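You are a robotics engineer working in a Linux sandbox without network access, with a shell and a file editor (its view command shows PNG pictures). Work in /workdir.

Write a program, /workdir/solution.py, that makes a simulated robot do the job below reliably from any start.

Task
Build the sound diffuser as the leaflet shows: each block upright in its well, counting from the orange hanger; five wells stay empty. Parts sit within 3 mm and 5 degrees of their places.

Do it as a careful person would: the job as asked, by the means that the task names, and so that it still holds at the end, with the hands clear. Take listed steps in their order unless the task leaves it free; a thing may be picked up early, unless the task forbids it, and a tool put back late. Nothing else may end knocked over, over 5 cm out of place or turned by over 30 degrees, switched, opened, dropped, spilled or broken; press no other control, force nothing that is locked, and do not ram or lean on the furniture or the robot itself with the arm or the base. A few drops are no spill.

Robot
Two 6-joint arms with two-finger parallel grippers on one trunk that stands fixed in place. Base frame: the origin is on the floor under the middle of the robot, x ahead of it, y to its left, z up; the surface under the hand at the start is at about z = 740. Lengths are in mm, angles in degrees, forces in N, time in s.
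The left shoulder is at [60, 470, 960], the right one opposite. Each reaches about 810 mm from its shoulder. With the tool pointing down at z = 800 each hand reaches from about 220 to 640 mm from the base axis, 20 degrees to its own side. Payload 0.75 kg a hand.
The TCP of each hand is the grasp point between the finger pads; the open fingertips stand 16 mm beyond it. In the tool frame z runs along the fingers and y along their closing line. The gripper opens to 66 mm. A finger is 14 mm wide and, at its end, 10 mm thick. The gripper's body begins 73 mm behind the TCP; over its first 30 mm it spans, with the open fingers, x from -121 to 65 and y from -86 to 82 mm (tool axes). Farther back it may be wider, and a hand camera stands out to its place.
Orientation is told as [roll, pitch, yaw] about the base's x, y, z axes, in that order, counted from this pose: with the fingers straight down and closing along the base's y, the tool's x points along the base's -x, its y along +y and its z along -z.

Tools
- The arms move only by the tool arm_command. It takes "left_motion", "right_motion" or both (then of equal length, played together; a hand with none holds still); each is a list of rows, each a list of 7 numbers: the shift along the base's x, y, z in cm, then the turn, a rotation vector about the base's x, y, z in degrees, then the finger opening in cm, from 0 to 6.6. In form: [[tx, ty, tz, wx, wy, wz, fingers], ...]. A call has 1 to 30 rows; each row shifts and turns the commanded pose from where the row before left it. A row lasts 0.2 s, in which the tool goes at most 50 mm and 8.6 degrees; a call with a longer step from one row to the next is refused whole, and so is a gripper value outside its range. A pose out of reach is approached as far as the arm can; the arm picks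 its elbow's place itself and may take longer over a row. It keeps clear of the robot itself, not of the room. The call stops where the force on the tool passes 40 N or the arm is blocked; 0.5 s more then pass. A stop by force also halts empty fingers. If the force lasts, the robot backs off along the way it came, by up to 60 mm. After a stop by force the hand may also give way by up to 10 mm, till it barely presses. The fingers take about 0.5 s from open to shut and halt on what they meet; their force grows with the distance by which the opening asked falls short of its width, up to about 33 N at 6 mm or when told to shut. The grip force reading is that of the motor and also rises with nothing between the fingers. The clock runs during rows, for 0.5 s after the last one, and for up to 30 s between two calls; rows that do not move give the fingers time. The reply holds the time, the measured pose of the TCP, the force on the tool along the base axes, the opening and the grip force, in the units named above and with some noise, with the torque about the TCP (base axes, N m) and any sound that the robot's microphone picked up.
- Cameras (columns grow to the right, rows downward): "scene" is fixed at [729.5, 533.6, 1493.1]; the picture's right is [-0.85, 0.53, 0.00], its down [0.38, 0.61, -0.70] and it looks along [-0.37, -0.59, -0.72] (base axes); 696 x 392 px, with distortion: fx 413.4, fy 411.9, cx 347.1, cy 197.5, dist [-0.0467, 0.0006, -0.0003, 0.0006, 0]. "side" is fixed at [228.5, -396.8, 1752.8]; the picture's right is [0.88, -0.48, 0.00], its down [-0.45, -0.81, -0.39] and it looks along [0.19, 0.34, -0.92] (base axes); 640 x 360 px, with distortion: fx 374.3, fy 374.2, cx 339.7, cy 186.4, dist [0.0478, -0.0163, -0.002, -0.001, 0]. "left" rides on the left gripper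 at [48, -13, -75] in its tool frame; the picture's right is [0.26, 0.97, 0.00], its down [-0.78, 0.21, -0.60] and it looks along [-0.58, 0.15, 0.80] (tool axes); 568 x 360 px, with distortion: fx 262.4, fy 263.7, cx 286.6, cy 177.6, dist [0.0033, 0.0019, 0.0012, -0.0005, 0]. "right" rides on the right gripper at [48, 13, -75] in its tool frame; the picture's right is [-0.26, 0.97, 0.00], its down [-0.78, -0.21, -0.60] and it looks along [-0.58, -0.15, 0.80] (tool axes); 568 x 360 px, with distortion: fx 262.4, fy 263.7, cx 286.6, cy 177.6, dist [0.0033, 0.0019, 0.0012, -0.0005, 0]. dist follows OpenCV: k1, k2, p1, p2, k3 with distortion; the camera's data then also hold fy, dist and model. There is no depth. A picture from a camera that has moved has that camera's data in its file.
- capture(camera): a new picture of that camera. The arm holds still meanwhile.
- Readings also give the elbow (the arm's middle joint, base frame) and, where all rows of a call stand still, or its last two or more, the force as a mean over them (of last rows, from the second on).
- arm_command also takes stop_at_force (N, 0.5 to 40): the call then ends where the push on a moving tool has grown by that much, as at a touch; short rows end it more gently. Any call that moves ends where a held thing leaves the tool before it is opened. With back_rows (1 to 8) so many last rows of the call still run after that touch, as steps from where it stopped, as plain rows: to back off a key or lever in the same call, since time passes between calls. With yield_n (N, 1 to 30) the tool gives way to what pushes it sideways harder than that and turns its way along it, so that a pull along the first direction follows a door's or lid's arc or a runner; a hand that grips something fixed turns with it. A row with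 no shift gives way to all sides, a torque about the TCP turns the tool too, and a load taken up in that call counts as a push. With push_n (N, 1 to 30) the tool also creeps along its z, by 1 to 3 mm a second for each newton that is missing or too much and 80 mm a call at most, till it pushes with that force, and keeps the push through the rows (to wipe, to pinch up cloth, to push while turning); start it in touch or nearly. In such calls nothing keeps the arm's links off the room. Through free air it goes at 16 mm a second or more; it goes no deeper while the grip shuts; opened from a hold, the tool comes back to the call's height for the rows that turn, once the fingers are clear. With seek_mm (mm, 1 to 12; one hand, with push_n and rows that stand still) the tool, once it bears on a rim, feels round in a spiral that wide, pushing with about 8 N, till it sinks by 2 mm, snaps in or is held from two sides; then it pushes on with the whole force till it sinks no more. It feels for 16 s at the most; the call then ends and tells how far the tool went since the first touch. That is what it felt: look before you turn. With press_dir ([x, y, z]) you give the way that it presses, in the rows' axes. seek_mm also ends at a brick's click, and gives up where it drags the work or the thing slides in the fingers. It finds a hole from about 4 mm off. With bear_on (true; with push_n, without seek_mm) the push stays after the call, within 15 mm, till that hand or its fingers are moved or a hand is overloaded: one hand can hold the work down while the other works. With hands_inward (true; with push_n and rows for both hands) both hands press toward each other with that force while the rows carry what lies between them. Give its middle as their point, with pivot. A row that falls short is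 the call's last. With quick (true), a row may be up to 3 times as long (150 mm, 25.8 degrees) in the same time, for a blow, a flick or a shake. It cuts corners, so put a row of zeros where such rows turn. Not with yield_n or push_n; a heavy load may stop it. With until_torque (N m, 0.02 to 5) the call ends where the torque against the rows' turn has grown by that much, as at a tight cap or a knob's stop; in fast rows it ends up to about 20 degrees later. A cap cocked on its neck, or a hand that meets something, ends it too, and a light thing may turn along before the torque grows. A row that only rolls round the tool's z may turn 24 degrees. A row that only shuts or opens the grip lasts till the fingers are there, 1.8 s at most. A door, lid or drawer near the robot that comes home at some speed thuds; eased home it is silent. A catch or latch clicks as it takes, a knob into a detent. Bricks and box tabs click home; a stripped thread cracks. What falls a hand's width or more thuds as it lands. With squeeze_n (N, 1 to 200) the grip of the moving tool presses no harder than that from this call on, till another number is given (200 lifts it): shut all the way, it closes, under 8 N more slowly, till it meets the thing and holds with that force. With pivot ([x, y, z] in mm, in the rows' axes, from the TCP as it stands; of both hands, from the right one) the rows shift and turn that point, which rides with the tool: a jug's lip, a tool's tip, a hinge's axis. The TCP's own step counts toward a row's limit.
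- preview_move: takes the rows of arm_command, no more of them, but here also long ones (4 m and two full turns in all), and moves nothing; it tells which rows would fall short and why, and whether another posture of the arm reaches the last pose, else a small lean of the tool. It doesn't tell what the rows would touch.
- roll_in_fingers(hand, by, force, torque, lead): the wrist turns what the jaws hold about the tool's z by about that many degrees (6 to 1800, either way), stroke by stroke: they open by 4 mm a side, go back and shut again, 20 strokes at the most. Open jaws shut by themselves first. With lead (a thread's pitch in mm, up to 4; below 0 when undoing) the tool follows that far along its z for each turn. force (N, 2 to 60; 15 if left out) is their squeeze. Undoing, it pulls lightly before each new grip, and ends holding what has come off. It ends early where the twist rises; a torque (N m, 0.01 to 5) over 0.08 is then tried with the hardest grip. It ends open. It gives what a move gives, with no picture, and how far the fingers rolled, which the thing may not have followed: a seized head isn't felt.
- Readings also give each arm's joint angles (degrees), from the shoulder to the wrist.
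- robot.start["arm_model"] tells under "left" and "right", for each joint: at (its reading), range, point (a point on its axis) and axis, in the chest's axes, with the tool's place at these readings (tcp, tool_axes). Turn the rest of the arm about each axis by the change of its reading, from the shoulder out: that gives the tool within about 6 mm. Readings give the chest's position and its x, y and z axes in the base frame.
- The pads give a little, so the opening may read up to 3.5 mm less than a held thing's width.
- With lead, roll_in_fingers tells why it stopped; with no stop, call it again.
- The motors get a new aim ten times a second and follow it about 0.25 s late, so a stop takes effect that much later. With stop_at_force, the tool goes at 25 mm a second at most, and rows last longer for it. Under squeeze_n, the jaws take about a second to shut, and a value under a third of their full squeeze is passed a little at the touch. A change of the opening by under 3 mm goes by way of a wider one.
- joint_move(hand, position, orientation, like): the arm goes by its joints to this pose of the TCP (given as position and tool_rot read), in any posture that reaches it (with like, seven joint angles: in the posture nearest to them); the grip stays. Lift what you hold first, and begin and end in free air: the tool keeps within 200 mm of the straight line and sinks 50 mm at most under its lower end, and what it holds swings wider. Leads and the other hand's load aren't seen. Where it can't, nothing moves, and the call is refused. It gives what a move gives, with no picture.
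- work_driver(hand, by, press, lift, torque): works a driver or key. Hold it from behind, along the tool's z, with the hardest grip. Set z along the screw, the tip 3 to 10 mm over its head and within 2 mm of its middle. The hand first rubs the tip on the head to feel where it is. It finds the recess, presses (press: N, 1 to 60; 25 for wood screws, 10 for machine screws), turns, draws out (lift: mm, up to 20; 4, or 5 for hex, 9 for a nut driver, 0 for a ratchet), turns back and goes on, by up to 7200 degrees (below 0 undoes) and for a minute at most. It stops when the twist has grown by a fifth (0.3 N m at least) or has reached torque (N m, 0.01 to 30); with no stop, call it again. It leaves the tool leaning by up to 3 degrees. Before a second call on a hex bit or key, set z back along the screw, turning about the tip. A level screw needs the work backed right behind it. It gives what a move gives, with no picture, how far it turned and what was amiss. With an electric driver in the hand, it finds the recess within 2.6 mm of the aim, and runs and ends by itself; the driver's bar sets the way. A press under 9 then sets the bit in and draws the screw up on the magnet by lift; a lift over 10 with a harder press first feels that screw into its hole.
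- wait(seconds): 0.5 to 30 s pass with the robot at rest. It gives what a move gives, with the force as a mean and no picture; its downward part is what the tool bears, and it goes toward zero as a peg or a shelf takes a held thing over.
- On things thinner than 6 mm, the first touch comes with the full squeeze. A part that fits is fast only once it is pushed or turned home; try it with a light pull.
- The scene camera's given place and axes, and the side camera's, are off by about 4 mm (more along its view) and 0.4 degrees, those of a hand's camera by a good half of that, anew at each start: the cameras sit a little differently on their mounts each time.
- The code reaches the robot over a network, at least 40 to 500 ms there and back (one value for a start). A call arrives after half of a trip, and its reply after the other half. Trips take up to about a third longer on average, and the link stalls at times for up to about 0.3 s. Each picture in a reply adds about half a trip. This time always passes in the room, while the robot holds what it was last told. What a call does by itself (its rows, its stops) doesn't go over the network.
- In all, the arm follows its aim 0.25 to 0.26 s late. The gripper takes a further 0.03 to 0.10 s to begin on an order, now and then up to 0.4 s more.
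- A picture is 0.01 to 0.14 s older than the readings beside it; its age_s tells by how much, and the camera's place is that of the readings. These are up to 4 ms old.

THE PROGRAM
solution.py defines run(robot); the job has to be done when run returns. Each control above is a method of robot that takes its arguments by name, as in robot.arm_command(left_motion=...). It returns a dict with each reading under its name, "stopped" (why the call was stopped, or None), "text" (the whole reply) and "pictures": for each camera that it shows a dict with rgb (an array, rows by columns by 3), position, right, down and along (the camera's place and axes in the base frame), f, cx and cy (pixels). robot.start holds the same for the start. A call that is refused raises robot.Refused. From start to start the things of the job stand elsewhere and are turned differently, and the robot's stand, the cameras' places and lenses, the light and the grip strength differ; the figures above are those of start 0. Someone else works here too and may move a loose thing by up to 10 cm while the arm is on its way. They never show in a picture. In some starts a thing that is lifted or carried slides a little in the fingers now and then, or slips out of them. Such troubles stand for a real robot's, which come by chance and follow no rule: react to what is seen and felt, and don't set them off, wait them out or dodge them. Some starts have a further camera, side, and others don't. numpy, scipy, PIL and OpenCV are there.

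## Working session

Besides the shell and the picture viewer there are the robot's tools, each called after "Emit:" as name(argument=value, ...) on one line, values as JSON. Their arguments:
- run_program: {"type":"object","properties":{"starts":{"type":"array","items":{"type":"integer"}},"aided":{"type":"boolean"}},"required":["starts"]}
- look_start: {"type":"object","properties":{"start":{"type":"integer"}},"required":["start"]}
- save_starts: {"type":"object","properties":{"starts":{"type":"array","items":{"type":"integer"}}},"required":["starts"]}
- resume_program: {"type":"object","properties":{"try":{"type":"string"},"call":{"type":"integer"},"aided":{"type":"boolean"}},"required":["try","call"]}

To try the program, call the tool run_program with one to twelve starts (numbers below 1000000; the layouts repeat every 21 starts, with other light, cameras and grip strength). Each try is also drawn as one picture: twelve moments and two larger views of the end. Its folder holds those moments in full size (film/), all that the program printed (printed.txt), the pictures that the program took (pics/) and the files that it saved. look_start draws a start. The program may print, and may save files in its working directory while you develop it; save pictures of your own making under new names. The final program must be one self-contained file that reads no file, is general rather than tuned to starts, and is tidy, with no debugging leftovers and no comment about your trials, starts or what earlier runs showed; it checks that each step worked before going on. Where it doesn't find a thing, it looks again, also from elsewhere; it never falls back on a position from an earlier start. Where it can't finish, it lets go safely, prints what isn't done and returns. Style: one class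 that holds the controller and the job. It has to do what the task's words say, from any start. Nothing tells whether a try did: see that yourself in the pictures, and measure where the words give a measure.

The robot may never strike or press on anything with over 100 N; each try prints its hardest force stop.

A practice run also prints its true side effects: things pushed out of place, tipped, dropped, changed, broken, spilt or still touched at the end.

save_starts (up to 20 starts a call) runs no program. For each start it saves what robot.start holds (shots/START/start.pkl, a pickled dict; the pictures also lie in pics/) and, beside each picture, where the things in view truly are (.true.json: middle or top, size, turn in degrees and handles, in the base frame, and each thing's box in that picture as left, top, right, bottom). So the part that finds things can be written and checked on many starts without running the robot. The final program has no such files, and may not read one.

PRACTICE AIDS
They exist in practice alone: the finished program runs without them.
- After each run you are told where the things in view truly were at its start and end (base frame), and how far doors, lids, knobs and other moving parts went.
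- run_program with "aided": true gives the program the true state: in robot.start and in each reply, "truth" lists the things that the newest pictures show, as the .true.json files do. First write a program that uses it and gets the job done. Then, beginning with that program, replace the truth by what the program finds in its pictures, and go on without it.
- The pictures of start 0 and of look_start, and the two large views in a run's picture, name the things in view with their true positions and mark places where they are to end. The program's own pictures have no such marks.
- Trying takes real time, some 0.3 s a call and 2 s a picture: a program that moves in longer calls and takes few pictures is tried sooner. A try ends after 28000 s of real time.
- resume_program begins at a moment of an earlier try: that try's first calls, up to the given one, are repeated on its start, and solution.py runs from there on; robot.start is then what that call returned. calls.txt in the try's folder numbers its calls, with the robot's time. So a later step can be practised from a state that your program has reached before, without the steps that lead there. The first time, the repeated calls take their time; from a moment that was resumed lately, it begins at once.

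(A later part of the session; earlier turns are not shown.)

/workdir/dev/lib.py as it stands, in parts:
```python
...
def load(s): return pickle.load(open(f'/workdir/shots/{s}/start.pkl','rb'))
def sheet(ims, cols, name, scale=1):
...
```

Emit:
run_program(starts=[0], aided=true)

```text
start 0: the program ran to its end; ended at 122 s after 128 calls; force stops 0; side effects: none; picture: runs/005_start0/film.png
truly, at the start (base frame, mm): diffuser block middle [398.0, 86.0, 780.0], turned 3.0 degrees; diffuser block middle [483.0, -323.0, 767.0], turned 89.0 degrees; diffuser block middle [705.0, -368.0, 792.0], turned -60.0 degrees; diffuser block middle [305.0, -101.0, 755.0], turned -154.0 degrees; diffuser block middle [343.0, 207.0, 755.0], turned 22.0 degrees; diffuser block middle [373.0, -420.0, 792.0], turned 69.0 degrees; diffuser block middle [317.0, 69.0, 780.0], turned -147.0 degrees; diffuser block middle [507.0, -397.0, 767.0], turned 130.0 degrees; diffuser block middle [417.0, -270.0, 792.0], turned -167.0 degrees; diffuser block middle [504.0, -246.0, 767.0], turned -69.0 degrees; diffuser block middle [469.0, 140.0, 755.0], turned -113.0 degrees; diffuser block middle [509.0, 239.0, 780.0], turned -49.0 degrees; diffuser block middle [562.0, 177.0, 780.0], turned 178.0 degrees; diffuser block middle [643.0, 201.0, 755.0], turned 0.0 degrees; diffuser block middle [325.0, -282.0, 767.0], turned -39.0 degrees; diffuser block middle [600.0, -392.0, 792.0], turned -150.0 degrees
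truly, at the end (base frame, mm): diffuser block middle [398.0, 86.0, 780.0], turned 3.0 degrees; diffuser block middle [483.0, -323.0, 767.0], turned 89.0 degrees; diffuser block middle [705.0, -368.0, 792.0], turned -60.0 degrees; diffuser block middle [305.0, -101.0, 755.0], turned -154.0 degrees; diffuser block middle [343.0, 207.0, 755.0], turned 22.0 degrees; diffuser block middle [373.0, -420.0, 792.0], turned 69.0 degrees; diffuser block middle [317.0, 69.0, 780.0], turned -147.0 degrees; diffuser block middle [507.0, -397.0, 767.0], turned 130.0 degrees; diffuser block middle [417.0, -270.0, 792.0], turned -167.0 degrees; diffuser block middle [504.0, -246.0, 767.0], turned -69.0 degrees; diffuser block middle [469.0, 140.0, 755.0], turned -113.0 degrees; diffuser block middle [509.0, 239.0, 780.0], turned -49.0 degrees; diffuser block middle [562.0, 177.0, 780.0], turned 178.0 degrees; diffuser block middle [643.0, 201.0, 755.0], turned 0.0 degrees; diffuser block middle [325.0, -282.0, 767.0], turned -39.0 degrees; diffuser block middle [600.0, -392.0, 792.0], turned -150.0 degrees
0, -1.7] 66.0
w None 89.0 [400.0, -84.6, 863.0] [-1.5, -18.8, 0.1] [54.8, 31.7, 0.0, 84.3, -19.5, 55.7, 64.8] [6.8, 7.7, -1.6] 66.0
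jm [400, -100, 1000] [  0. -20.   0.] None 90.6 [396.4, -100.7, 978.1] [-2.2, -18.4, 0.6] [54.0, 22.3, 0.0, 76.8, -16.8, 72.2, 57.6] [-0.7, -0.3, -4.8] 66.0
g None 91.9 [396.5, -100.9, 979.0] [-2.2, -18.4, 0.6] [54.0, 22.2, 0.0, 76.7, -16.8, 72.4, 57.6] [-0.8, -0.1, -5.1] 66.0
g None 93.7 [396.7, -100.9, 979.8] [-2.2, -18.4, 0.5] [54.0, 22.2, 0.0, 76.6, -16.8, 72.5, 57.6] [-1.1, 1.0, -4.1] 50.0
g None 95.5 [396.4, -100.4, 980.2] [-2.0, -18.3, 0.6] [53.9, 22.2, 0.0, 76.6, -16.6, 72.5, 57.5] [0.9, 1.9, -4.9] 37.9
g None 97.3 [396.5, -100.7, 980.7] [-2.0, -18.4, 0.6] [53.9, 22.1, 0.0, 76.5, -16.7, 72.5, 57.5] [0.0, 1.4, -3.1] 20.2
g None 99.2 [396.9, -100.7, 981.2] [-2.0, -18.5, 0.6] [53.9, 22.1, 0.0, 76.5, -16.7, 72.4, 57.4] [1.2, 3.7, -1.6] 0.0
g None 101.2 [396.6, -100.0, 981.5] [-1.8, -18.4, 0.6] [53.9, 22.1, 0.0, 76.5, -16.5, 72.4, 57.4] [0.3, 2.1, -3.4] 66.0
jm [400, -150, 1100] [  0. -50.  90.] None 103.8 [400.6, -148.0, 1086.1] [2.3, -48.6, 88.5] [26.5, 5.4, 0.0, 91.3, 47.6, 67.0, -76.1] [9.1, 4.3, 2.1] 66.0
jm [400, 120, 1050] [0. 0. 0.] None 105.6 [400.0, 123.0, 1040.9] [1.0, 1.1, -0.1] [45.5, 28.1, 0.0, 53.4, 0.1, 99.9, 45.4] [-9.4, 9.2, -5.2] 66.0
w None 106.8 [400.3, 122.6, 1040.7] [1.0, 1.0, -0.1] [45.5, 28.2, 0.0, 53.3, 0.1, 99.9, 45.4] [-7.0, 7.1, -3.1] 66.0
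jm [400, 120, 1050] [ 0.  0. 45.] None 109.0 [399.6, 121.6, 1041.0] [1.5, 0.0, 44.6] [45.7, 28.4, 0.0, 52.9, 0.1, 100.1, 90.2] [-6.8, 6.8, -3.4] 66.0
w None 110.2 [399.6, 121.4, 1041.0] [1.5, 0.1, 44.6] [45.7, 28.4, 0.0, 52.9, 0.1, 100.1, 90.3] [-7.0, 6.9, -4.2] 66.0
jm [400, 120, 1050] [ 0.  0. 90.] None 112.5 [401.1, 120.2, 1041.0] [0.7, -0.7, 89.6] [45.7, 28.4, 0.0, 52.9, 0.1, 99.6, 135.3] [2.4, -1.6, 2.0] 66.0
w None 113.7 [401.1, 120.0, 1040.8] [0.7, -0.6, 89.8] [45.7, 28.4, 0.0, 52.9, 0.1, 99.6, 135.5] [2.6, -2.8, 2.0] 66.0
jm [400, 120, 1050] [  0.   0. -45.] None 117.0 [400.9, 120.5, 1040.8] [0.0, 1.1, -44.6] [45.7, 28.5, 0.0, 52.8, 0.0, 99.9, 1.1] [2.2, -1.2, 1.6] 66.0
w None 118.2 [401.1, 120.3, 1040.7] [0.0, 1.1, -44.7] [45.7, 28.5, 0.0, 52.8, 0.0, 99.8, 1.0] [2.1, -2.2, 1.8] 66.0
jm [400, 120, 1050] [  0.   0. -90.] None 120.3 [400.4, 120.5, 1040.6] [-0.9, 0.8, -89.5] [45.7, 28.5, 0.0, 52.8, 0.1, 99.9, -43.8] [0.8, -1.2, 2.6] 66.0
w None 121.5 [400.4, 120.5, 1040.5] [-0.9, 0.9, -89.6] [45.7, 28.5, 0.0, 52.8, 0.1, 99.9, -43.9] [1.1, -1.1, 2.0] 66.0
```

```bash
cd /workdir; head -92 runs/005_start0/printed.txt; cd dev; cat > z.py <<'E'
from lib import *
log=pickle.load(open('../runs/005_start0/log.pkl','rb'))
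ims=[r['pictures']['right']['rgb'] for t,r in log if t.startswith('cap') and 'right' in r['pictures']]
sheet(ims[:6],3,'z.png',1.2); sheet(ims[6:],3,'z2.png',1.2)
E
python3 z.py
```

```text
jm [330, 250, 1050] [0. 0. 0.] None 1.4 [330.8, 247.8, 1042.3] [0.8, 1.1, 0.1] [39.3, -0.7, 0.0, 94.3, 0.1, 87.8, 39.3] [5.8, -6.5, 3.0] 66.0
jm [450, -150, 950] [0. 0. 0.] None 2.7 [446.5, -153.5, 939.8] [-1.0, 1.2, -0.3] [39.3, 31.7, 0.0, 66.8, 0.0, 83.1, 39.6] [-10.2, -8.1, -3.0] 66.0
wait None 3.9 [446.8, -153.0, 940.2] [-1.0, 1.2, -0.3] [39.3, 31.8, 0.0, 66.6, 0.1, 83.2, 39.6] [-10.5, -7.4, -2.4] 66.0
wait None 5.1 [446.8, -152.6, 940.3] [-0.9, 1.2, -0.3] [39.3, 31.8, 0.0, 66.5, 0.1, 83.2, 39.6] [-8.9, -7.1, -3.1] 66.0
wait None 6.3 [447.0, -152.5, 940.4] [-0.9, 1.2, -0.3] [39.3, 31.8, 0.0, 66.5, 0.1, 83.2, 39.6] [-9.2, -6.3, -2.6] 66.0
step 0 1 None 7.3 [447.8, -151.9, 939.9] [-1.0, 1.2, -0.2] [39.3, 32.1, 0.0, 66.0, 0.1, 83.4, 39.4] [-10.9, -8.3, -2.3] 66.0
step 0 1 None 8.2 [448.7, -151.2, 940.0] [-1.0, 1.3, -0.1] [39.3, 32.4, 0.0, 65.5, 0.1, 83.7, 39.3] [-8.5, -6.3, -1.0] 66.0
step 0 1 None 9.1 [450.2, -150.2, 939.9] [-0.9, 1.2, 0.0] [39.3, 32.8, 0.0, 64.9, 0.1, 83.9, 39.2] [-11.0, -8.2, -2.8] 66.0
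step 0 1 None 10.0 [452.6, -150.5, 940.1] [-0.9, 1.2, 0.0] [39.1, 33.2, 0.0, 64.3, 0.1, 84.1, 39.1] [-11.4, -8.1, -2.9] 66.0
step 0 1 None 11.0 [454.8, -150.2, 940.2] [-0.9, 1.2, 0.0] [39.0, 33.6, 0.0, 63.4, 0.1, 84.4, 38.9] [-12.1, -7.8, -2.0] 66.0
step 0 1 None 11.9 [456.9, -150.4, 940.3] [-0.9, 1.2, 0.0] [38.8, 33.9, 0.0, 63.0, 0.1, 84.6, 38.8] [-12.5, -8.8, -2.3] 66.0
step 0 -1 None 12.8 [457.0, -150.4, 940.4] [-0.9, 1.2, 0.0] [38.8, 33.9, 0.0, 62.9, 0.1, 84.6, 38.8] [-6.2, -5.8, -0.2] 66.0
step 0 -1 None 13.7 [457.3, -150.2, 940.3] [-0.8, 1.1, 0.0] [38.8, 33.9, 0.0, 62.9, 0.1, 84.5, 38.8] [3.1, 3.5, 1.9] 66.0
step 0 -1 None 14.7 [456.0, -151.4, 937.0] [-1.0, 1.3, 0.0] [38.8, 33.9, 0.0, 63.6, 0.1, 84.2, 38.8] [9.0, 7.5, 1.7] 66.0
step 0 -1 None 15.6 [454.9, -152.3, 934.1] [-1.2, 1.6, -0.1] [38.8, 33.9, 0.0, 64.2, 0.1, 83.9, 38.8] [11.0, 8.7, 1.4] 66.0
step 0 -1 None 16.7 [453.2, -153.2, 932.2] [-1.3, 1.7, -0.2] [38.8, 33.7, 0.0, 64.9, 0.1, 83.7, 39.0] [12.4, 9.3, 0.3] 66.0
step 0 -1 None 17.6 [450.8, -152.7, 932.2] [-1.3, 1.7, -0.2] [39.0, 33.3, 0.0, 65.5, 0.1, 83.4, 39.1] [12.3, 10.4, 0.5] 66.0
step 0 -1 None 18.5 [448.7, -152.3, 932.2] [-1.3, 1.7, -0.2] [39.2, 33.0, 0.0, 66.1, 0.1, 83.1, 39.3] [11.8, 10.3, 0.4] 66.0
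step 0 -1 None 19.4 [446.8, -152.9, 931.7] [-1.3, 1.7, -0.2] [39.3, 32.6, 0.0, 66.9, 0.1, 82.7, 39.4] [10.9, 7.8, 0.2] 66.0
step 0 -1 None 20.3 [444.8, -152.8, 932.4] [-1.3, 1.7, -0.2] [39.5, 32.2, 0.0, 67.4, 0.1, 82.6, 39.6] [12.1, 8.8, 1.4] 66.0
step 0 -1 None 21.2 [443.4, -152.9, 933.1] [-1.3, 1.6, -0.2] [39.6, 31.9, 0.0, 67.8, 0.1, 82.4, 39.6] [11.0, 8.7, 0.1] 66.0
step 0 -1 None 22.2 [441.0, -152.7, 932.8] [-1.3, 1.7, -0.1] [39.8, 31.6, 0.0, 68.3, 0.1, 82.2, 39.8] [12.1, 9.3, 1.1] 66.0
step 0 -1 None 23.1 [438.7, -152.9, 933.3] [-1.4, 1.7, -0.2] [39.9, 31.2, 0.0, 69.0, 0.1, 82.0, 40.0] [11.5, 9.9, 0.2] 66.0
step 0 1 None 24.0 [438.5, -152.8, 933.4] [-1.3, 1.7, -0.2] [39.9, 31.2, 0.0, 69.0, 0.1, 82.0, 40.0] [1.3, 0.6, -2.6] 66.0
step 0 1 None 24.9 [438.4, -152.9, 933.6] [-1.4, 1.7, -0.2] [39.9, 31.2, 0.0, 69.0, 0.1, 82.1, 40.0] [-5.1, -4.6, -3.9] 66.0
step 0 1 None 25.8 [439.5, -152.0, 936.2] [-1.2, 1.5, -0.1] [39.9, 31.2, 0.0, 68.5, 0.1, 82.4, 40.0] [-7.2, -5.8, -2.8] 66.0
step 0 1 None 26.8 [441.6, -150.5, 940.0] [-0.9, 1.2, 0.0] [39.9, 31.2, 0.0, 67.6, 0.1, 82.6, 39.8] [-10.7, -8.2, -3.0] 66.0
step 0 1 None 27.8 [442.6, -150.8, 940.1] [-0.9, 1.2, 0.0] [39.8, 31.4, 0.0, 67.3, 0.1, 82.8, 39.7] [-11.1, -8.0, -2.1] 66.0
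step 0 1 None 28.7 [445.2, -150.6, 940.6] [-0.9, 1.2, 0.0] [39.6, 31.8, 0.0, 66.5, 0.1, 83.2, 39.6] [-10.6, -9.0, -2.4] 66.0
step 1 1 None 29.7 [446.4, -150.0, 940.9] [-0.9, 1.2, 0.0] [39.6, 32.1, 0.0, 66.0, 0.1, 83.4, 39.6] [-10.9, -8.3, -2.9] 66.0
step 1 1 None 30.6 [447.2, -149.2, 940.1] [-0.9, 1.2, 0.0] [39.6, 32.4, 0.0, 65.6, 0.1, 83.6, 39.6] [-11.1, -8.9, -3.0] 66.0
step 1 1 None 31.5 [447.9, -148.9, 940.2] [-0.9, 1.2, 0.0] [39.6, 32.6, 0.0, 65.2, 0.1, 83.7, 39.6] [-10.5, -9.1, -2.5] 66.0
step 1 1 None 32.5 [448.2, -146.9, 940.2] [-0.9, 1.2, -0.1] [39.7, 32.9, 0.0, 64.7, 0.1, 84.0, 39.8] [-10.8, -9.6, -2.6] 66.0
step 1 1 None 33.4 [448.5, -145.0, 940.3] [-0.9, 1.2, -0.1] [39.9, 33.2, 0.0, 64.1, 0.1, 84.2, 40.0] [-10.6, -8.7, -1.9] 66.0
step 1 1 None 34.4 [448.9, -143.3, 940.3] [-0.9, 1.2, -0.2] [40.0, 33.6, 0.0, 63.6, 0.1, 84.4, 40.1] [-9.9, -9.5, -2.5] 66.0
step 1 -1 None 35.3 [448.9, -142.9, 940.3] [-0.9, 1.2, -0.2] [40.0, 33.6, 0.0, 63.5, 0.1, 84.4, 40.1] [-2.4, -3.0, 0.9] 66.0
step 1 -1 None 36.2 [449.3, -142.7, 940.1] [-0.8, 1.0, -0.2] [40.0, 33.6, 0.0, 63.5, 0.1, 84.2, 40.1] [6.7, 5.2, 2.9] 66.0
step 1 -1 None 37.1 [448.4, -143.1, 938.0] [-0.9, 1.2, -0.2] [40.0, 33.6, 0.0, 63.9, 0.1, 84.0, 40.1] [7.6, 7.1, 2.2] 66.0
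step 1 -1 None 38.1 [447.6, -144.5, 935.2] [-1.1, 1.4, 0.0] [40.0, 33.6, 0.0, 64.5, 0.1, 83.8, 39.9] [9.8, 8.4, 1.7] 66.0
step 1 -1 None 39.0 [447.4, -146.8, 932.7] [-1.3, 1.7, 0.0] [39.8, 33.5, 0.0, 65.0, 0.1, 83.6, 39.8] [11.6, 9.8, 0.9] 66.0
step 1 -1 None 39.9 [447.3, -149.1, 931.8] [-1.3, 1.7, 0.0] [39.6, 33.3, 0.0, 65.7, 0.1, 83.2, 39.6] [10.6, 11.1, 0.3] 66.0
step 1 -1 None 40.8 [447.7, -150.2, 931.8] [-1.3, 1.7, 0.0] [39.5, 33.1, 0.0, 65.9, 0.1, 83.1, 39.5] [11.3, 10.5, 0.3] 66.0
step 1 -1 None 41.7 [447.1, -152.3, 932.3] [-1.3, 1.7, 0.0] [39.3, 32.7, 0.0, 66.5, 0.1, 82.9, 39.3] [11.9, 9.7, 0.1] 66.0
step 1 -1 None 42.6 [447.1, -153.4, 932.4] [-1.3, 1.7, 0.0] [39.2, 32.6, 0.0, 66.8, 0.1, 82.8, 39.1] [10.7, 9.8, 0.7] 66.0
step 1 -1 None 43.5 [447.9, -156.6, 933.2] [-1.3, 1.7, 0.0] [38.9, 32.2, 0.0, 67.3, 0.1, 82.7, 38.9] [10.6, 9.7, 0.4] 66.0
step 1 -1 None 44.5 [447.5, -158.8, 933.6] [-1.3, 1.7, 0.0] [38.7, 31.8, 0.0, 67.9, 0.1, 82.4, 38.7] [10.7, 9.4, 0.3] 66.0
step 1 -1 None 45.4 [447.3, -160.8, 933.2] [-1.3, 1.7, 0.0] [38.6, 31.5, 0.0, 68.4, 0.1, 82.2, 38.5] [12.0, 9.5, 0.4] 66.0
step 1 1 None 46.3 [447.3, -160.9, 933.3] [-1.3, 1.7, 0.0] [38.6, 31.5, 0.0, 68.4, 0.1, 82.2, 38.5] [2.8, 2.4, -2.3] 66.0
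step 1 1 None 47.2 [447.1, -161.0, 933.4] [-1.3, 1.8, 0.0] [38.6, 31.5, 0.0, 68.4, 0.1, 82.3, 38.5] [-1.4, -0.9, -2.9] 66.0
step 1 1 None 48.2 [447.6, -160.7, 934.3] [-1.3, 1.7, -0.1] [38.6, 31.5, 0.0, 68.2, 0.1, 82.4, 38.6] [-6.1, -5.2, -3.6] 66.0
step 1 1 None 49.1 [448.7, -159.6, 937.1] [-1.1, 1.4, -0.2] [38.6, 31.5, 0.0, 67.7, 0.1, 82.7, 38.7] [-7.1, -7.4, -3.0] 66.0
step 1 1 None 50.0 [448.5, -157.4, 939.4] [-0.9, 1.2, -0.2] [38.8, 31.5, 0.0, 67.2, 0.1, 82.9, 38.9] [-9.2, -9.4, -3.4] 66.0
step 1 1 None 50.9 [448.5, -155.2, 940.0] [-0.9, 1.2, -0.2] [39.0, 31.7, 0.0, 66.8, 0.1, 83.0, 39.1] [-10.4, -9.2, -3.1] 66.0
step 2 1 None 51.9 [449.0, -154.7, 942.4] [-0.9, 1.2, -0.2] [39.0, 31.8, 0.0, 66.1, 0.1, 83.6, 39.1] [-9.9, -8.5, -3.2] 66.0
step 2 1 None 52.8 [447.8, -154.2, 942.8] [-1.0, 1.3, -0.2] [39.1, 31.8, 0.0, 66.1, 0.1, 83.8, 39.2] [-9.4, -7.9, -3.1] 66.0
step 2 1 None 53.7 [447.7, -154.6, 943.1] [-1.1, 1.4, -0.2] [39.1, 31.8, 0.0, 65.9, 0.1, 84.1, 39.2] [-7.3, -6.0, -3.0] 66.0
step 2 1 None 54.6 [448.3, -154.0, 946.1] [-1.0, 1.3, -0.2] [39.1, 31.9, 0.0, 65.4, 0.1, 84.5, 39.2] [-7.0, -6.8, -1.7] 66.0
step 2 1 None 55.5 [448.2, -153.9, 947.3] [-1.1, 1.4, -0.2] [39.1, 31.9, 0.0, 65.1, 0.1, 84.9, 39.2] [-8.1, -7.3, -3.3] 66.0
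step 2 1 None 56.4 [448.5, -154.0, 949.2] [-1.1, 1.4, -0.1] [39.1, 31.9, 0.0, 64.7, 0.1, 85.2, 39.2] [-8.4, -6.1, -3.6] 66.0
step 2 -1 None 57.4 [448.4, -153.6, 949.9] [-1.1, 1.4, -0.1] [39.1, 31.9, 0.0, 64.6, 0.1, 85.3, 39.2] [-5.9, -5.1, -1.2] 66.0
step 2 -1 None 58.2 [449.5, -152.5, 949.8] [-0.8, 1.0, -0.1] [39.1, 31.9, 0.0, 64.6, 0.1, 84.8, 39.2] [2.1, 1.0, 1.1] 66.0
step 2 -1 None 59.1 [450.4, -151.7, 949.0] [-0.5, 0.8, -0.1] [39.1, 31.9, 0.0, 64.8, 0.1, 84.3, 39.2] [3.5, 2.3, 3.0] 66.0
step 2 -1 None 60.0 [450.5, -151.6, 948.5] [-0.5, 0.7, -0.1] [39.2, 31.9, 0.0, 64.8, 0.1, 84.2, 39.2] [2.4, 1.3, 3.2] 66.0
step 2 -1 None 61.0 [450.1, -152.1, 945.6] [-0.5, 0.8, -0.1] [39.2, 31.9, 0.0, 65.4, 0.1, 83.7, 39.2] [3.2, 2.6, 2.6] 66.0
step 2 -1 None 61.9 [450.5, -151.6, 945.3] [-0.5, 0.6, -0.1] [39.2, 31.9, 0.0, 65.5, 0.1, 83.5, 39.2] [2.2, 1.5, 3.3] 66.0
step 2 -1 None 62.8 [450.2, -151.8, 942.4] [-0.4, 0.6, -0.1] [39.2, 31.9, 0.0, 66.0, 0.1, 82.9, 39.2] [2.3, 1.4, 3.2] 66.0
step 2 -1 None 63.7 [450.6, -151.2, 941.7] [-0.4, 0.5, -0.1] [39.2, 31.9, 0.0, 66.0, 0.1, 82.7, 39.2] [0.5, 1.6, 3.3] 66.0
step 2 -1 None 64.7 [450.1, -151.8, 939.4] [-0.4, 0.6, -0.1] [39.2, 31.9, 0.0, 66.5, 0.1, 82.3, 39.2] [3.2, 1.3, 4.5] 66.0
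step 2 -1 None 65.6 [450.4, -151.5, 937.7] [-0.4, 0.6, -0.1] [39.2, 32.1, 0.0, 66.6, 0.1, 82.0, 39.2] [2.7, 1.0, 3.5] 66.0
step 2 -1 None 66.5 [450.3, -151.8, 935.8] [-0.4, 0.6, -0.1] [39.2, 32.1, 0.0, 66.9, 0.1, 81.7, 39.2] [1.7, 1.4, 2.7] 66.0
step 2 -1 None 67.4 [450.4, -151.4, 934.1] [-0.4, 0.5, -0.1] [39.2, 32.1, 0.0, 67.2, 0.1, 81.3, 39.2] [2.2, 0.6, 3.8] 66.0
step 2 1 None 68.4 [449.9, -151.8, 933.0] [-0.4, 0.6, -0.1] [39.2, 32.1, 0.0, 67.4, 0.1, 81.2, 39.2] [2.9, 1.4, 2.9] 66.0
step 2 1 None 69.3 [448.4, -153.0, 933.0] [-0.7, 1.0, -0.1] [39.2, 32.1, 0.0, 67.4, 0.1, 81.8, 39.2] [-6.3, -5.7, -1.4] 66.0
step 2 1 None 70.2 [447.6, -153.5, 933.1] [-1.0, 1.3, -0.1] [39.2, 32.2, 0.0, 67.4, 0.1, 82.1, 39.2] [-7.6, -5.6, -2.0] 66.0
step 2 1 None 71.1 [447.2, -153.6, 933.8] [-1.1, 1.4, -0.1] [39.2, 32.2, 0.0, 67.2, 0.1, 82.4, 39.2] [-7.5, -6.9, -1.8] 66.0
step 2 1 None 72.2 [447.2, -153.8, 934.7] [-1.1, 1.5, -0.1] [39.2, 32.2, 0.0, 67.0, 0.1, 82.7, 39.2] [-7.1, -6.3, -3.3] 66.0
step 2 1 None 73.1 [447.0, -153.8, 936.5] [-1.2, 1.5, -0.1] [39.2, 32.2, 0.0, 66.7, 0.1, 83.0, 39.3] [-7.0, -6.3, -4.0] 66.0
jm [400, -120, 900] [0. 0. 0.] None 74.3 [398.1, -122.2, 883.5] [-1.5, 1.5, 0.2] [45.8, 32.1, 0.0, 77.3, 0.1, 72.8, 45.5] [9.3, 9.4, -1.7] 66.0
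w None 75.5 [398.0, -122.2, 883.5] [-1.5, 1.5, 0.1] [45.8, 32.0, 0.0, 77.4, 0.1, 72.7, 45.6] [9.4, 8.9, -1.5] 66.0
jm [400, -100, 900] [-0. 10. 30.] None 77.1 [399.2, -105.2, 890.9] [-0.6, 11.2, 29.1] [46.0, 41.0, 0.0, 60.6, 2.7, 89.3, 16.5] [-9.8, -11.1, -0.6] 66.0
w None 78.3 [399.3, -104.8, 891.3] [-0.5, 11.2, 29.2] [46.0, 41.1, 0.0, 60.4, 2.7, 89.4, 16.4] [-10.6, -10.3, -1.0] 66.0
refused [440, -100, 920] it found no way there; nothing moved
w None 80.0 [399.4, -104.8, 891.3] [-0.5, 11.2, 29.2] [46.0, 41.1, 0.0, 60.4, 2.7, 89.5, 16.4] [-8.6, -9.5, -0.2] 66.0
jm [400, -150, 880] [ 0.  0. 45.] None 81.8 [396.5, -150.5, 864.6] [0.2, 2.1, 45.0] [43.5, 29.6, 0.0, 85.5, 0.2, 67.1, -1.7] [7.8, 8.3, -1.8] 66.0
w None 83.0 [396.2, -150.8, 865.0] [0.2, 2.1, 45.1] [43.5, 29.4, 0.0, 85.7, 0.2, 67.0, -1.8] [8.7, 8.3, -1.8] 66.0
jm [360, -80, 880] [0. 0. 0.] None 84.9 [358.1, -85.8, 870.9] [-1.1, 0.9, 0.3] [52.2, 32.7, 0.0, 78.8, 0.1, 70.0, 51.8] [-6.0, -9.6, 0.4] 66.0
w None 86.1 [358.2, -85.6, 871.0] [-1.1, 0.9, 0.2] [52.2, 32.7, 0.0, 78.7, 0.1, 70.0, 51.9] [-5.6, -8.5, 0.1] 66.0
jm [400, -80, 880] [  0. -20.   0.] None 87.7 [399.0, -84.0, 863.1] [-1.5, -18.4, 0.2] [54.8, 31.8, 0.0, 84.2, -19.1, 55.9, 64.4] [7.4, 10.0, -1.7] 66.0
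w None 89.0 [400.0, -84.6, 863.0] [-1.5, -18.8, 0.1] [54.8, 31.7, 0.0, 84.3, -19.5, 55.7, 64.8] [6.8, 7.7, -1.6] 66.0
jm [400, -100, 1000] [  0. -20.   0.] None 90.6 [396.4, -100.7, 978.1] [-2.2, -18.4, 0.6] [54.0, 22.3, 0.0, 76.8, -16.8, 72.2, 57.6] [-0.7, -0.3, -4.8] 66.0
g None 91.9 [396.5, -100.9, 979.0] [-2.2, -18.4, 0.6] [54.0, 22.2, 0.0, 76.7, -16.8, 72.4, 57.6] [-0.8, -0.1, -5.1] 66.0
g None 93.7 [396.7, -100.9, 979.8] [-2.2, -18.4, 0.5] [54.0, 22.2, 0.0, 76.6, -16.8, 72.5, 57.6] [-1.1, 1.0, -4.1] 50.0
```

View /workdir/dev/z.png

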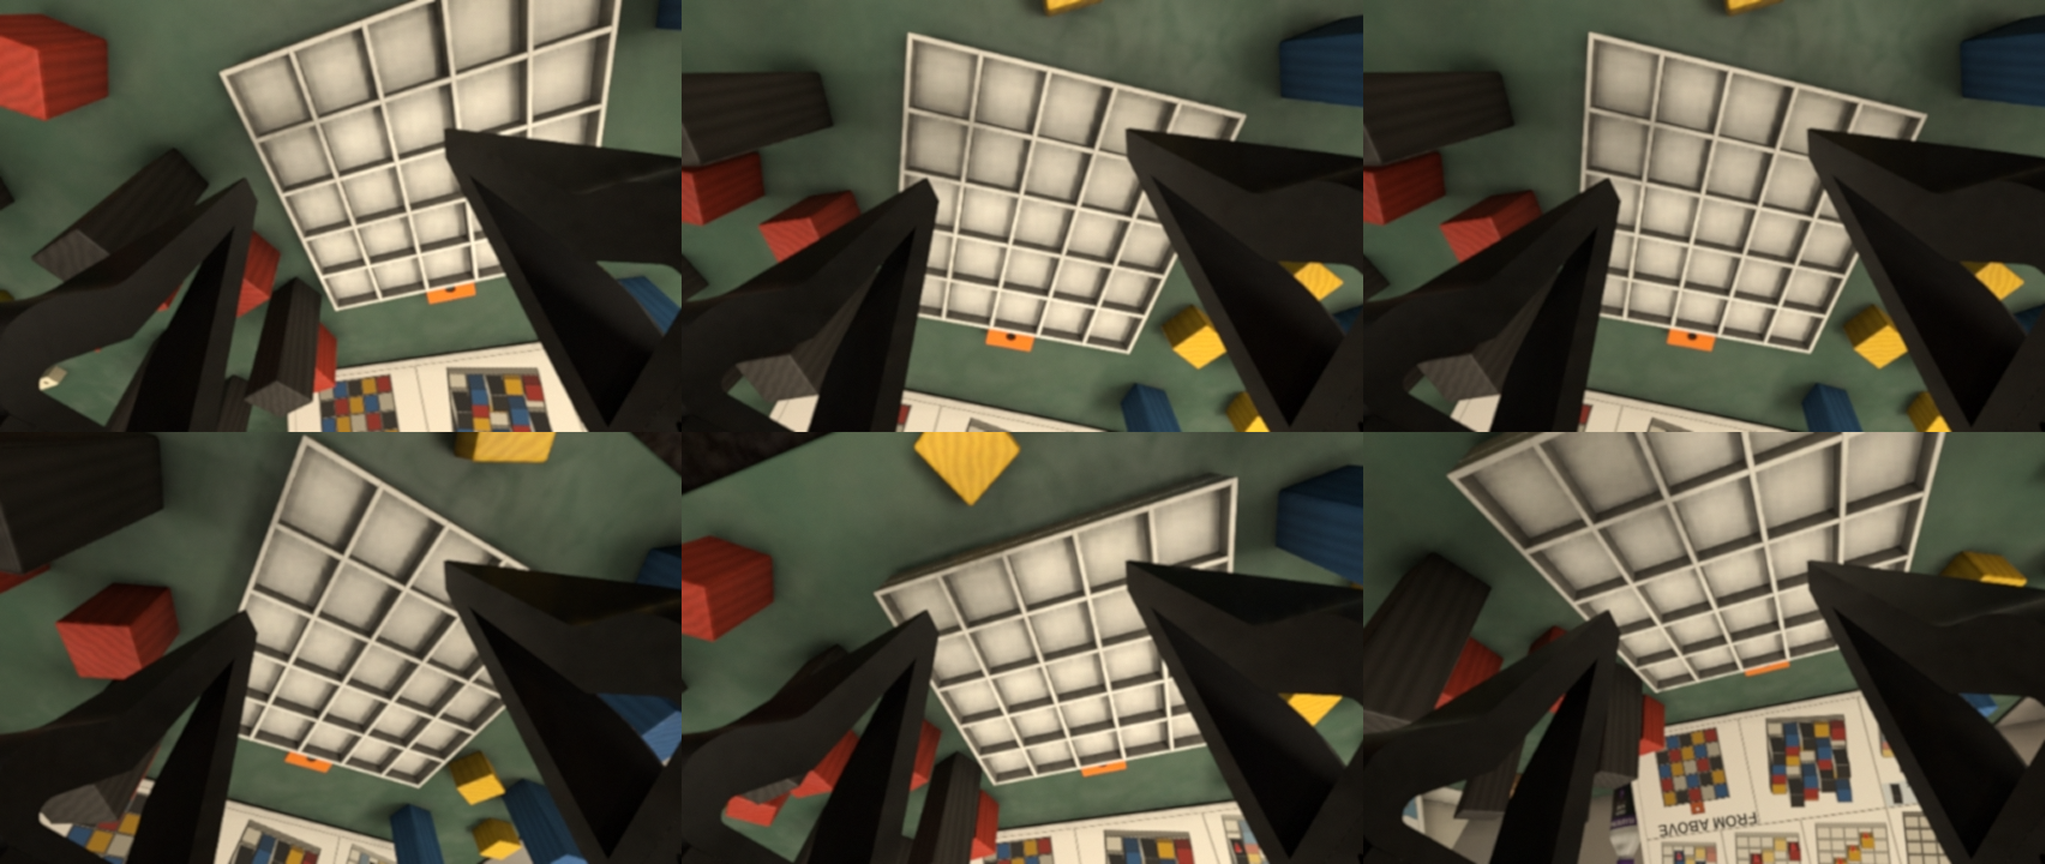

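View /workdir/dev/z2.png

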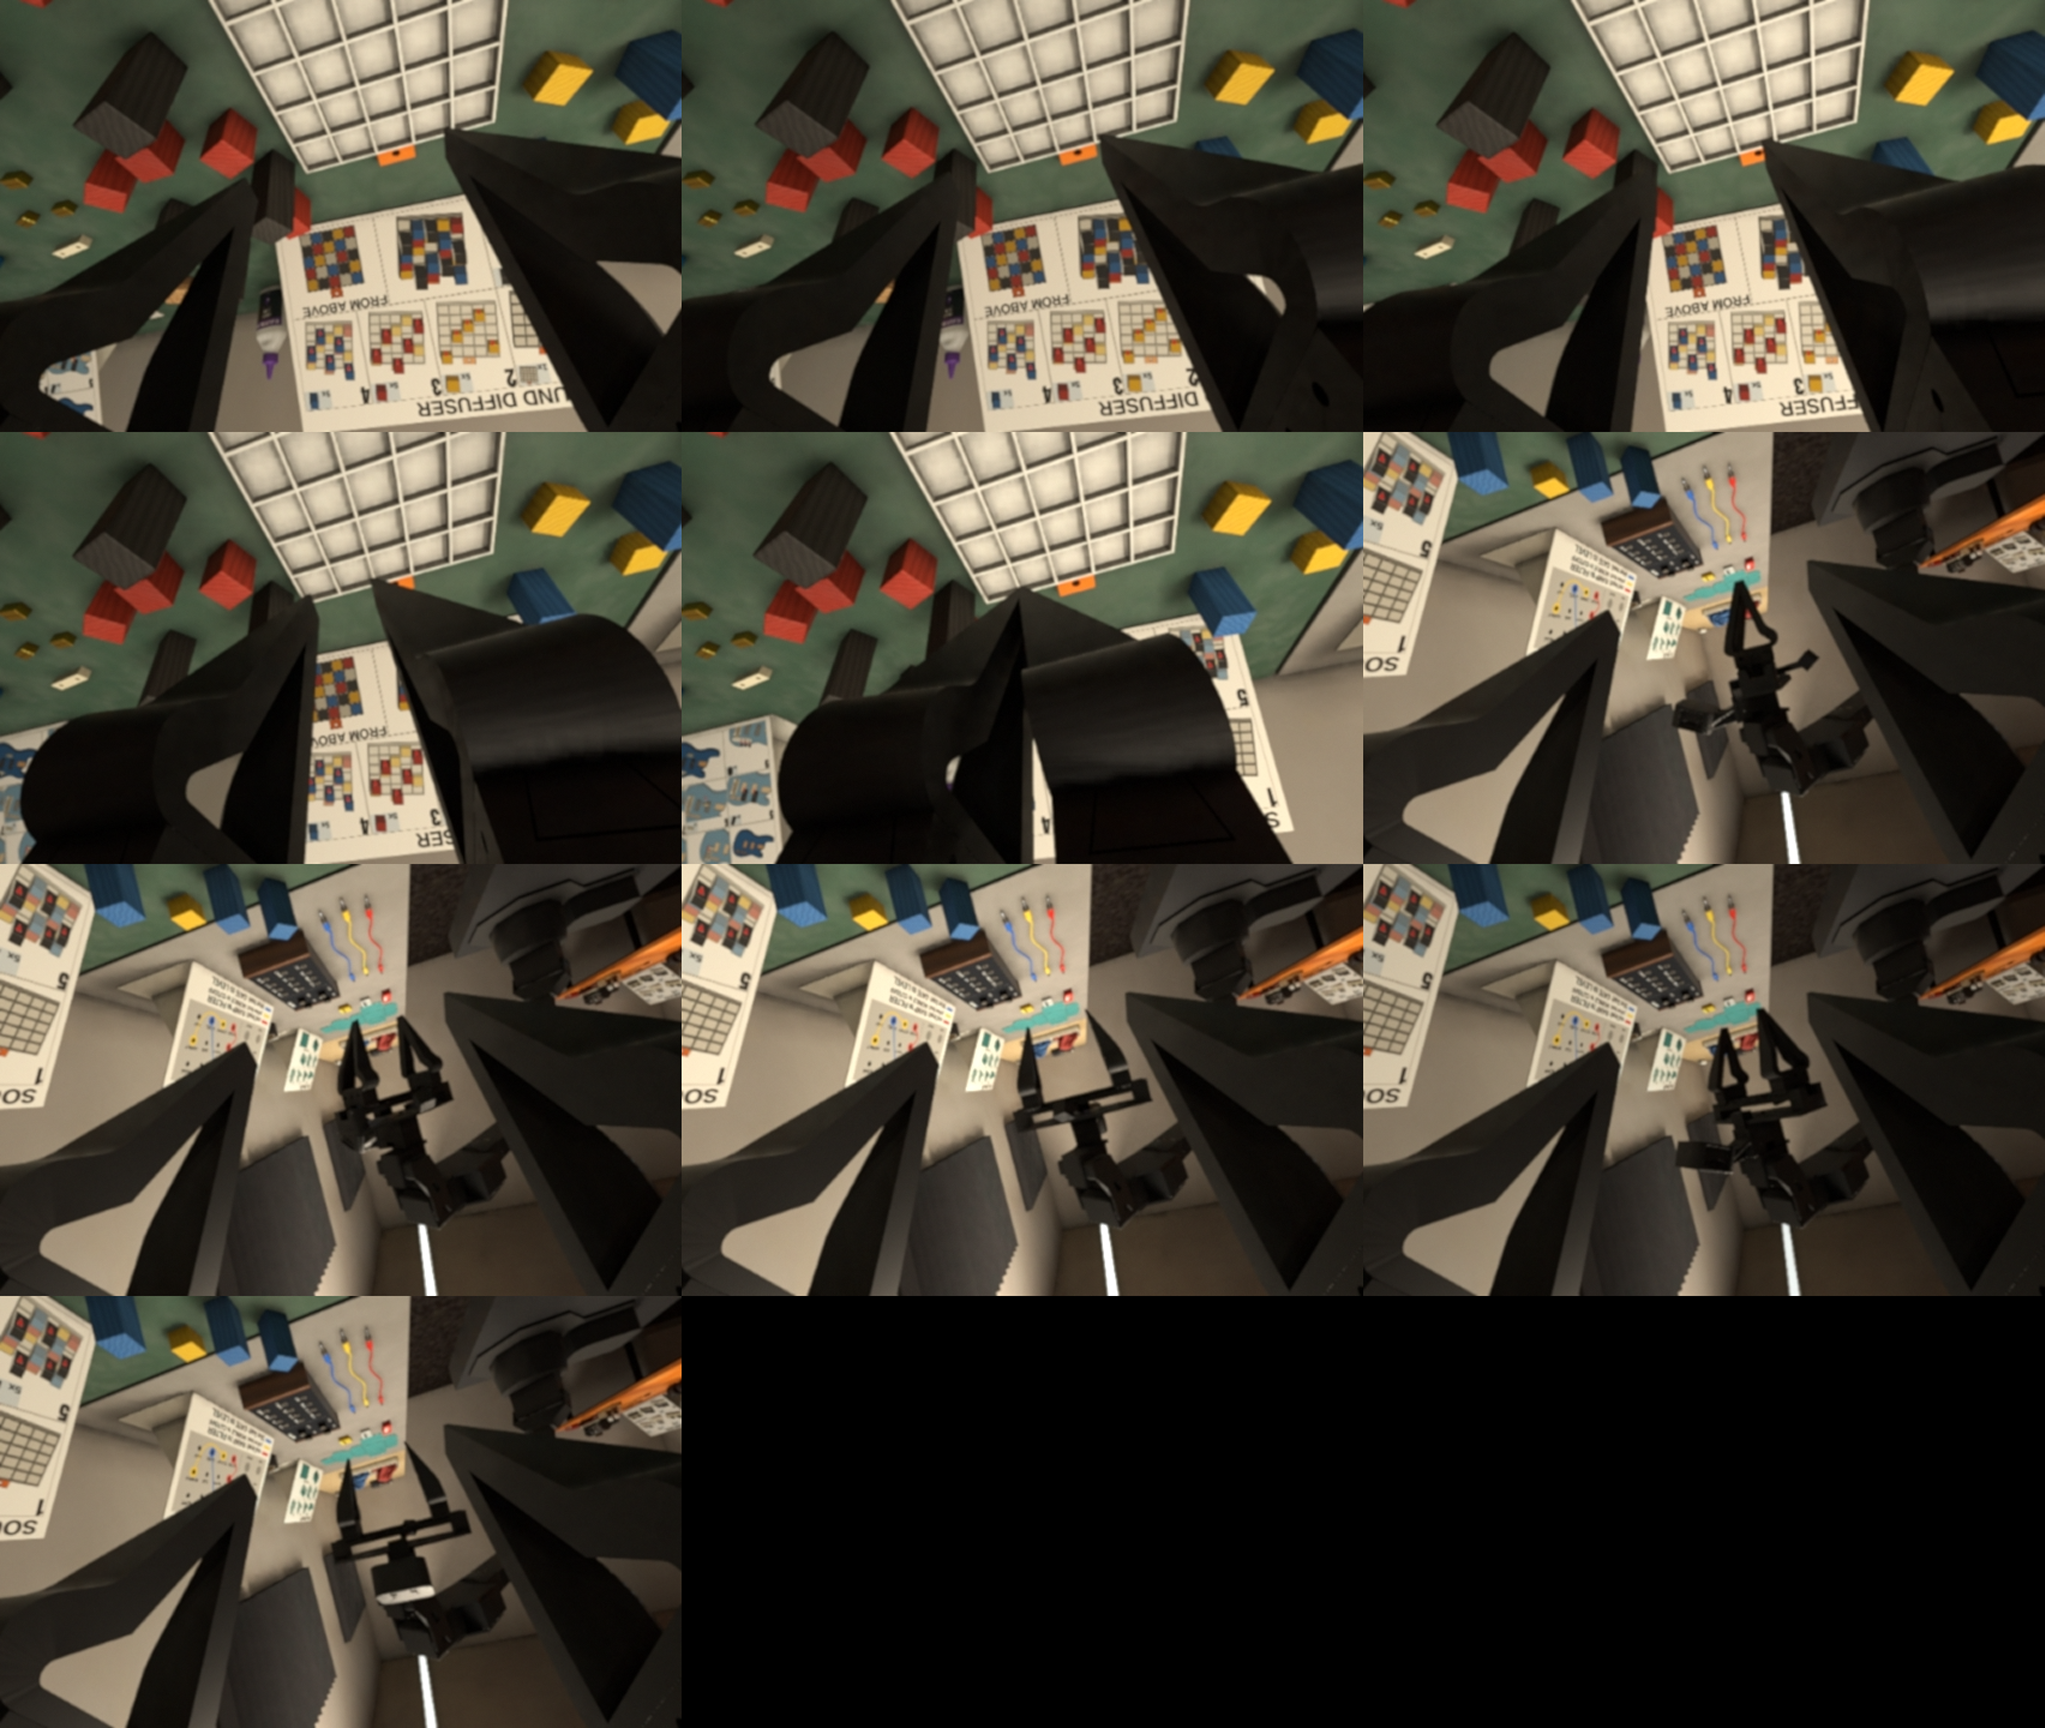

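```bash
cd /workdir/dev; cat > z.py <<'E'
from lib import *
import json
log=pickle.load(open('../runs/005_start0/log.pkl','rb'))
ps=[r['pictures']['right'] for t,r in log if t.startswith('cap') and 'right' in r['pictures']]
sheet([ps[4]['rgb']],1,'z.png',3.5)
sheet([ps[i]['rgb'][40:340,240:440] for i in (11,13,15,12)],4,'z2.png',2.6)
E
python3 z.py
```

```text
(no output)
```

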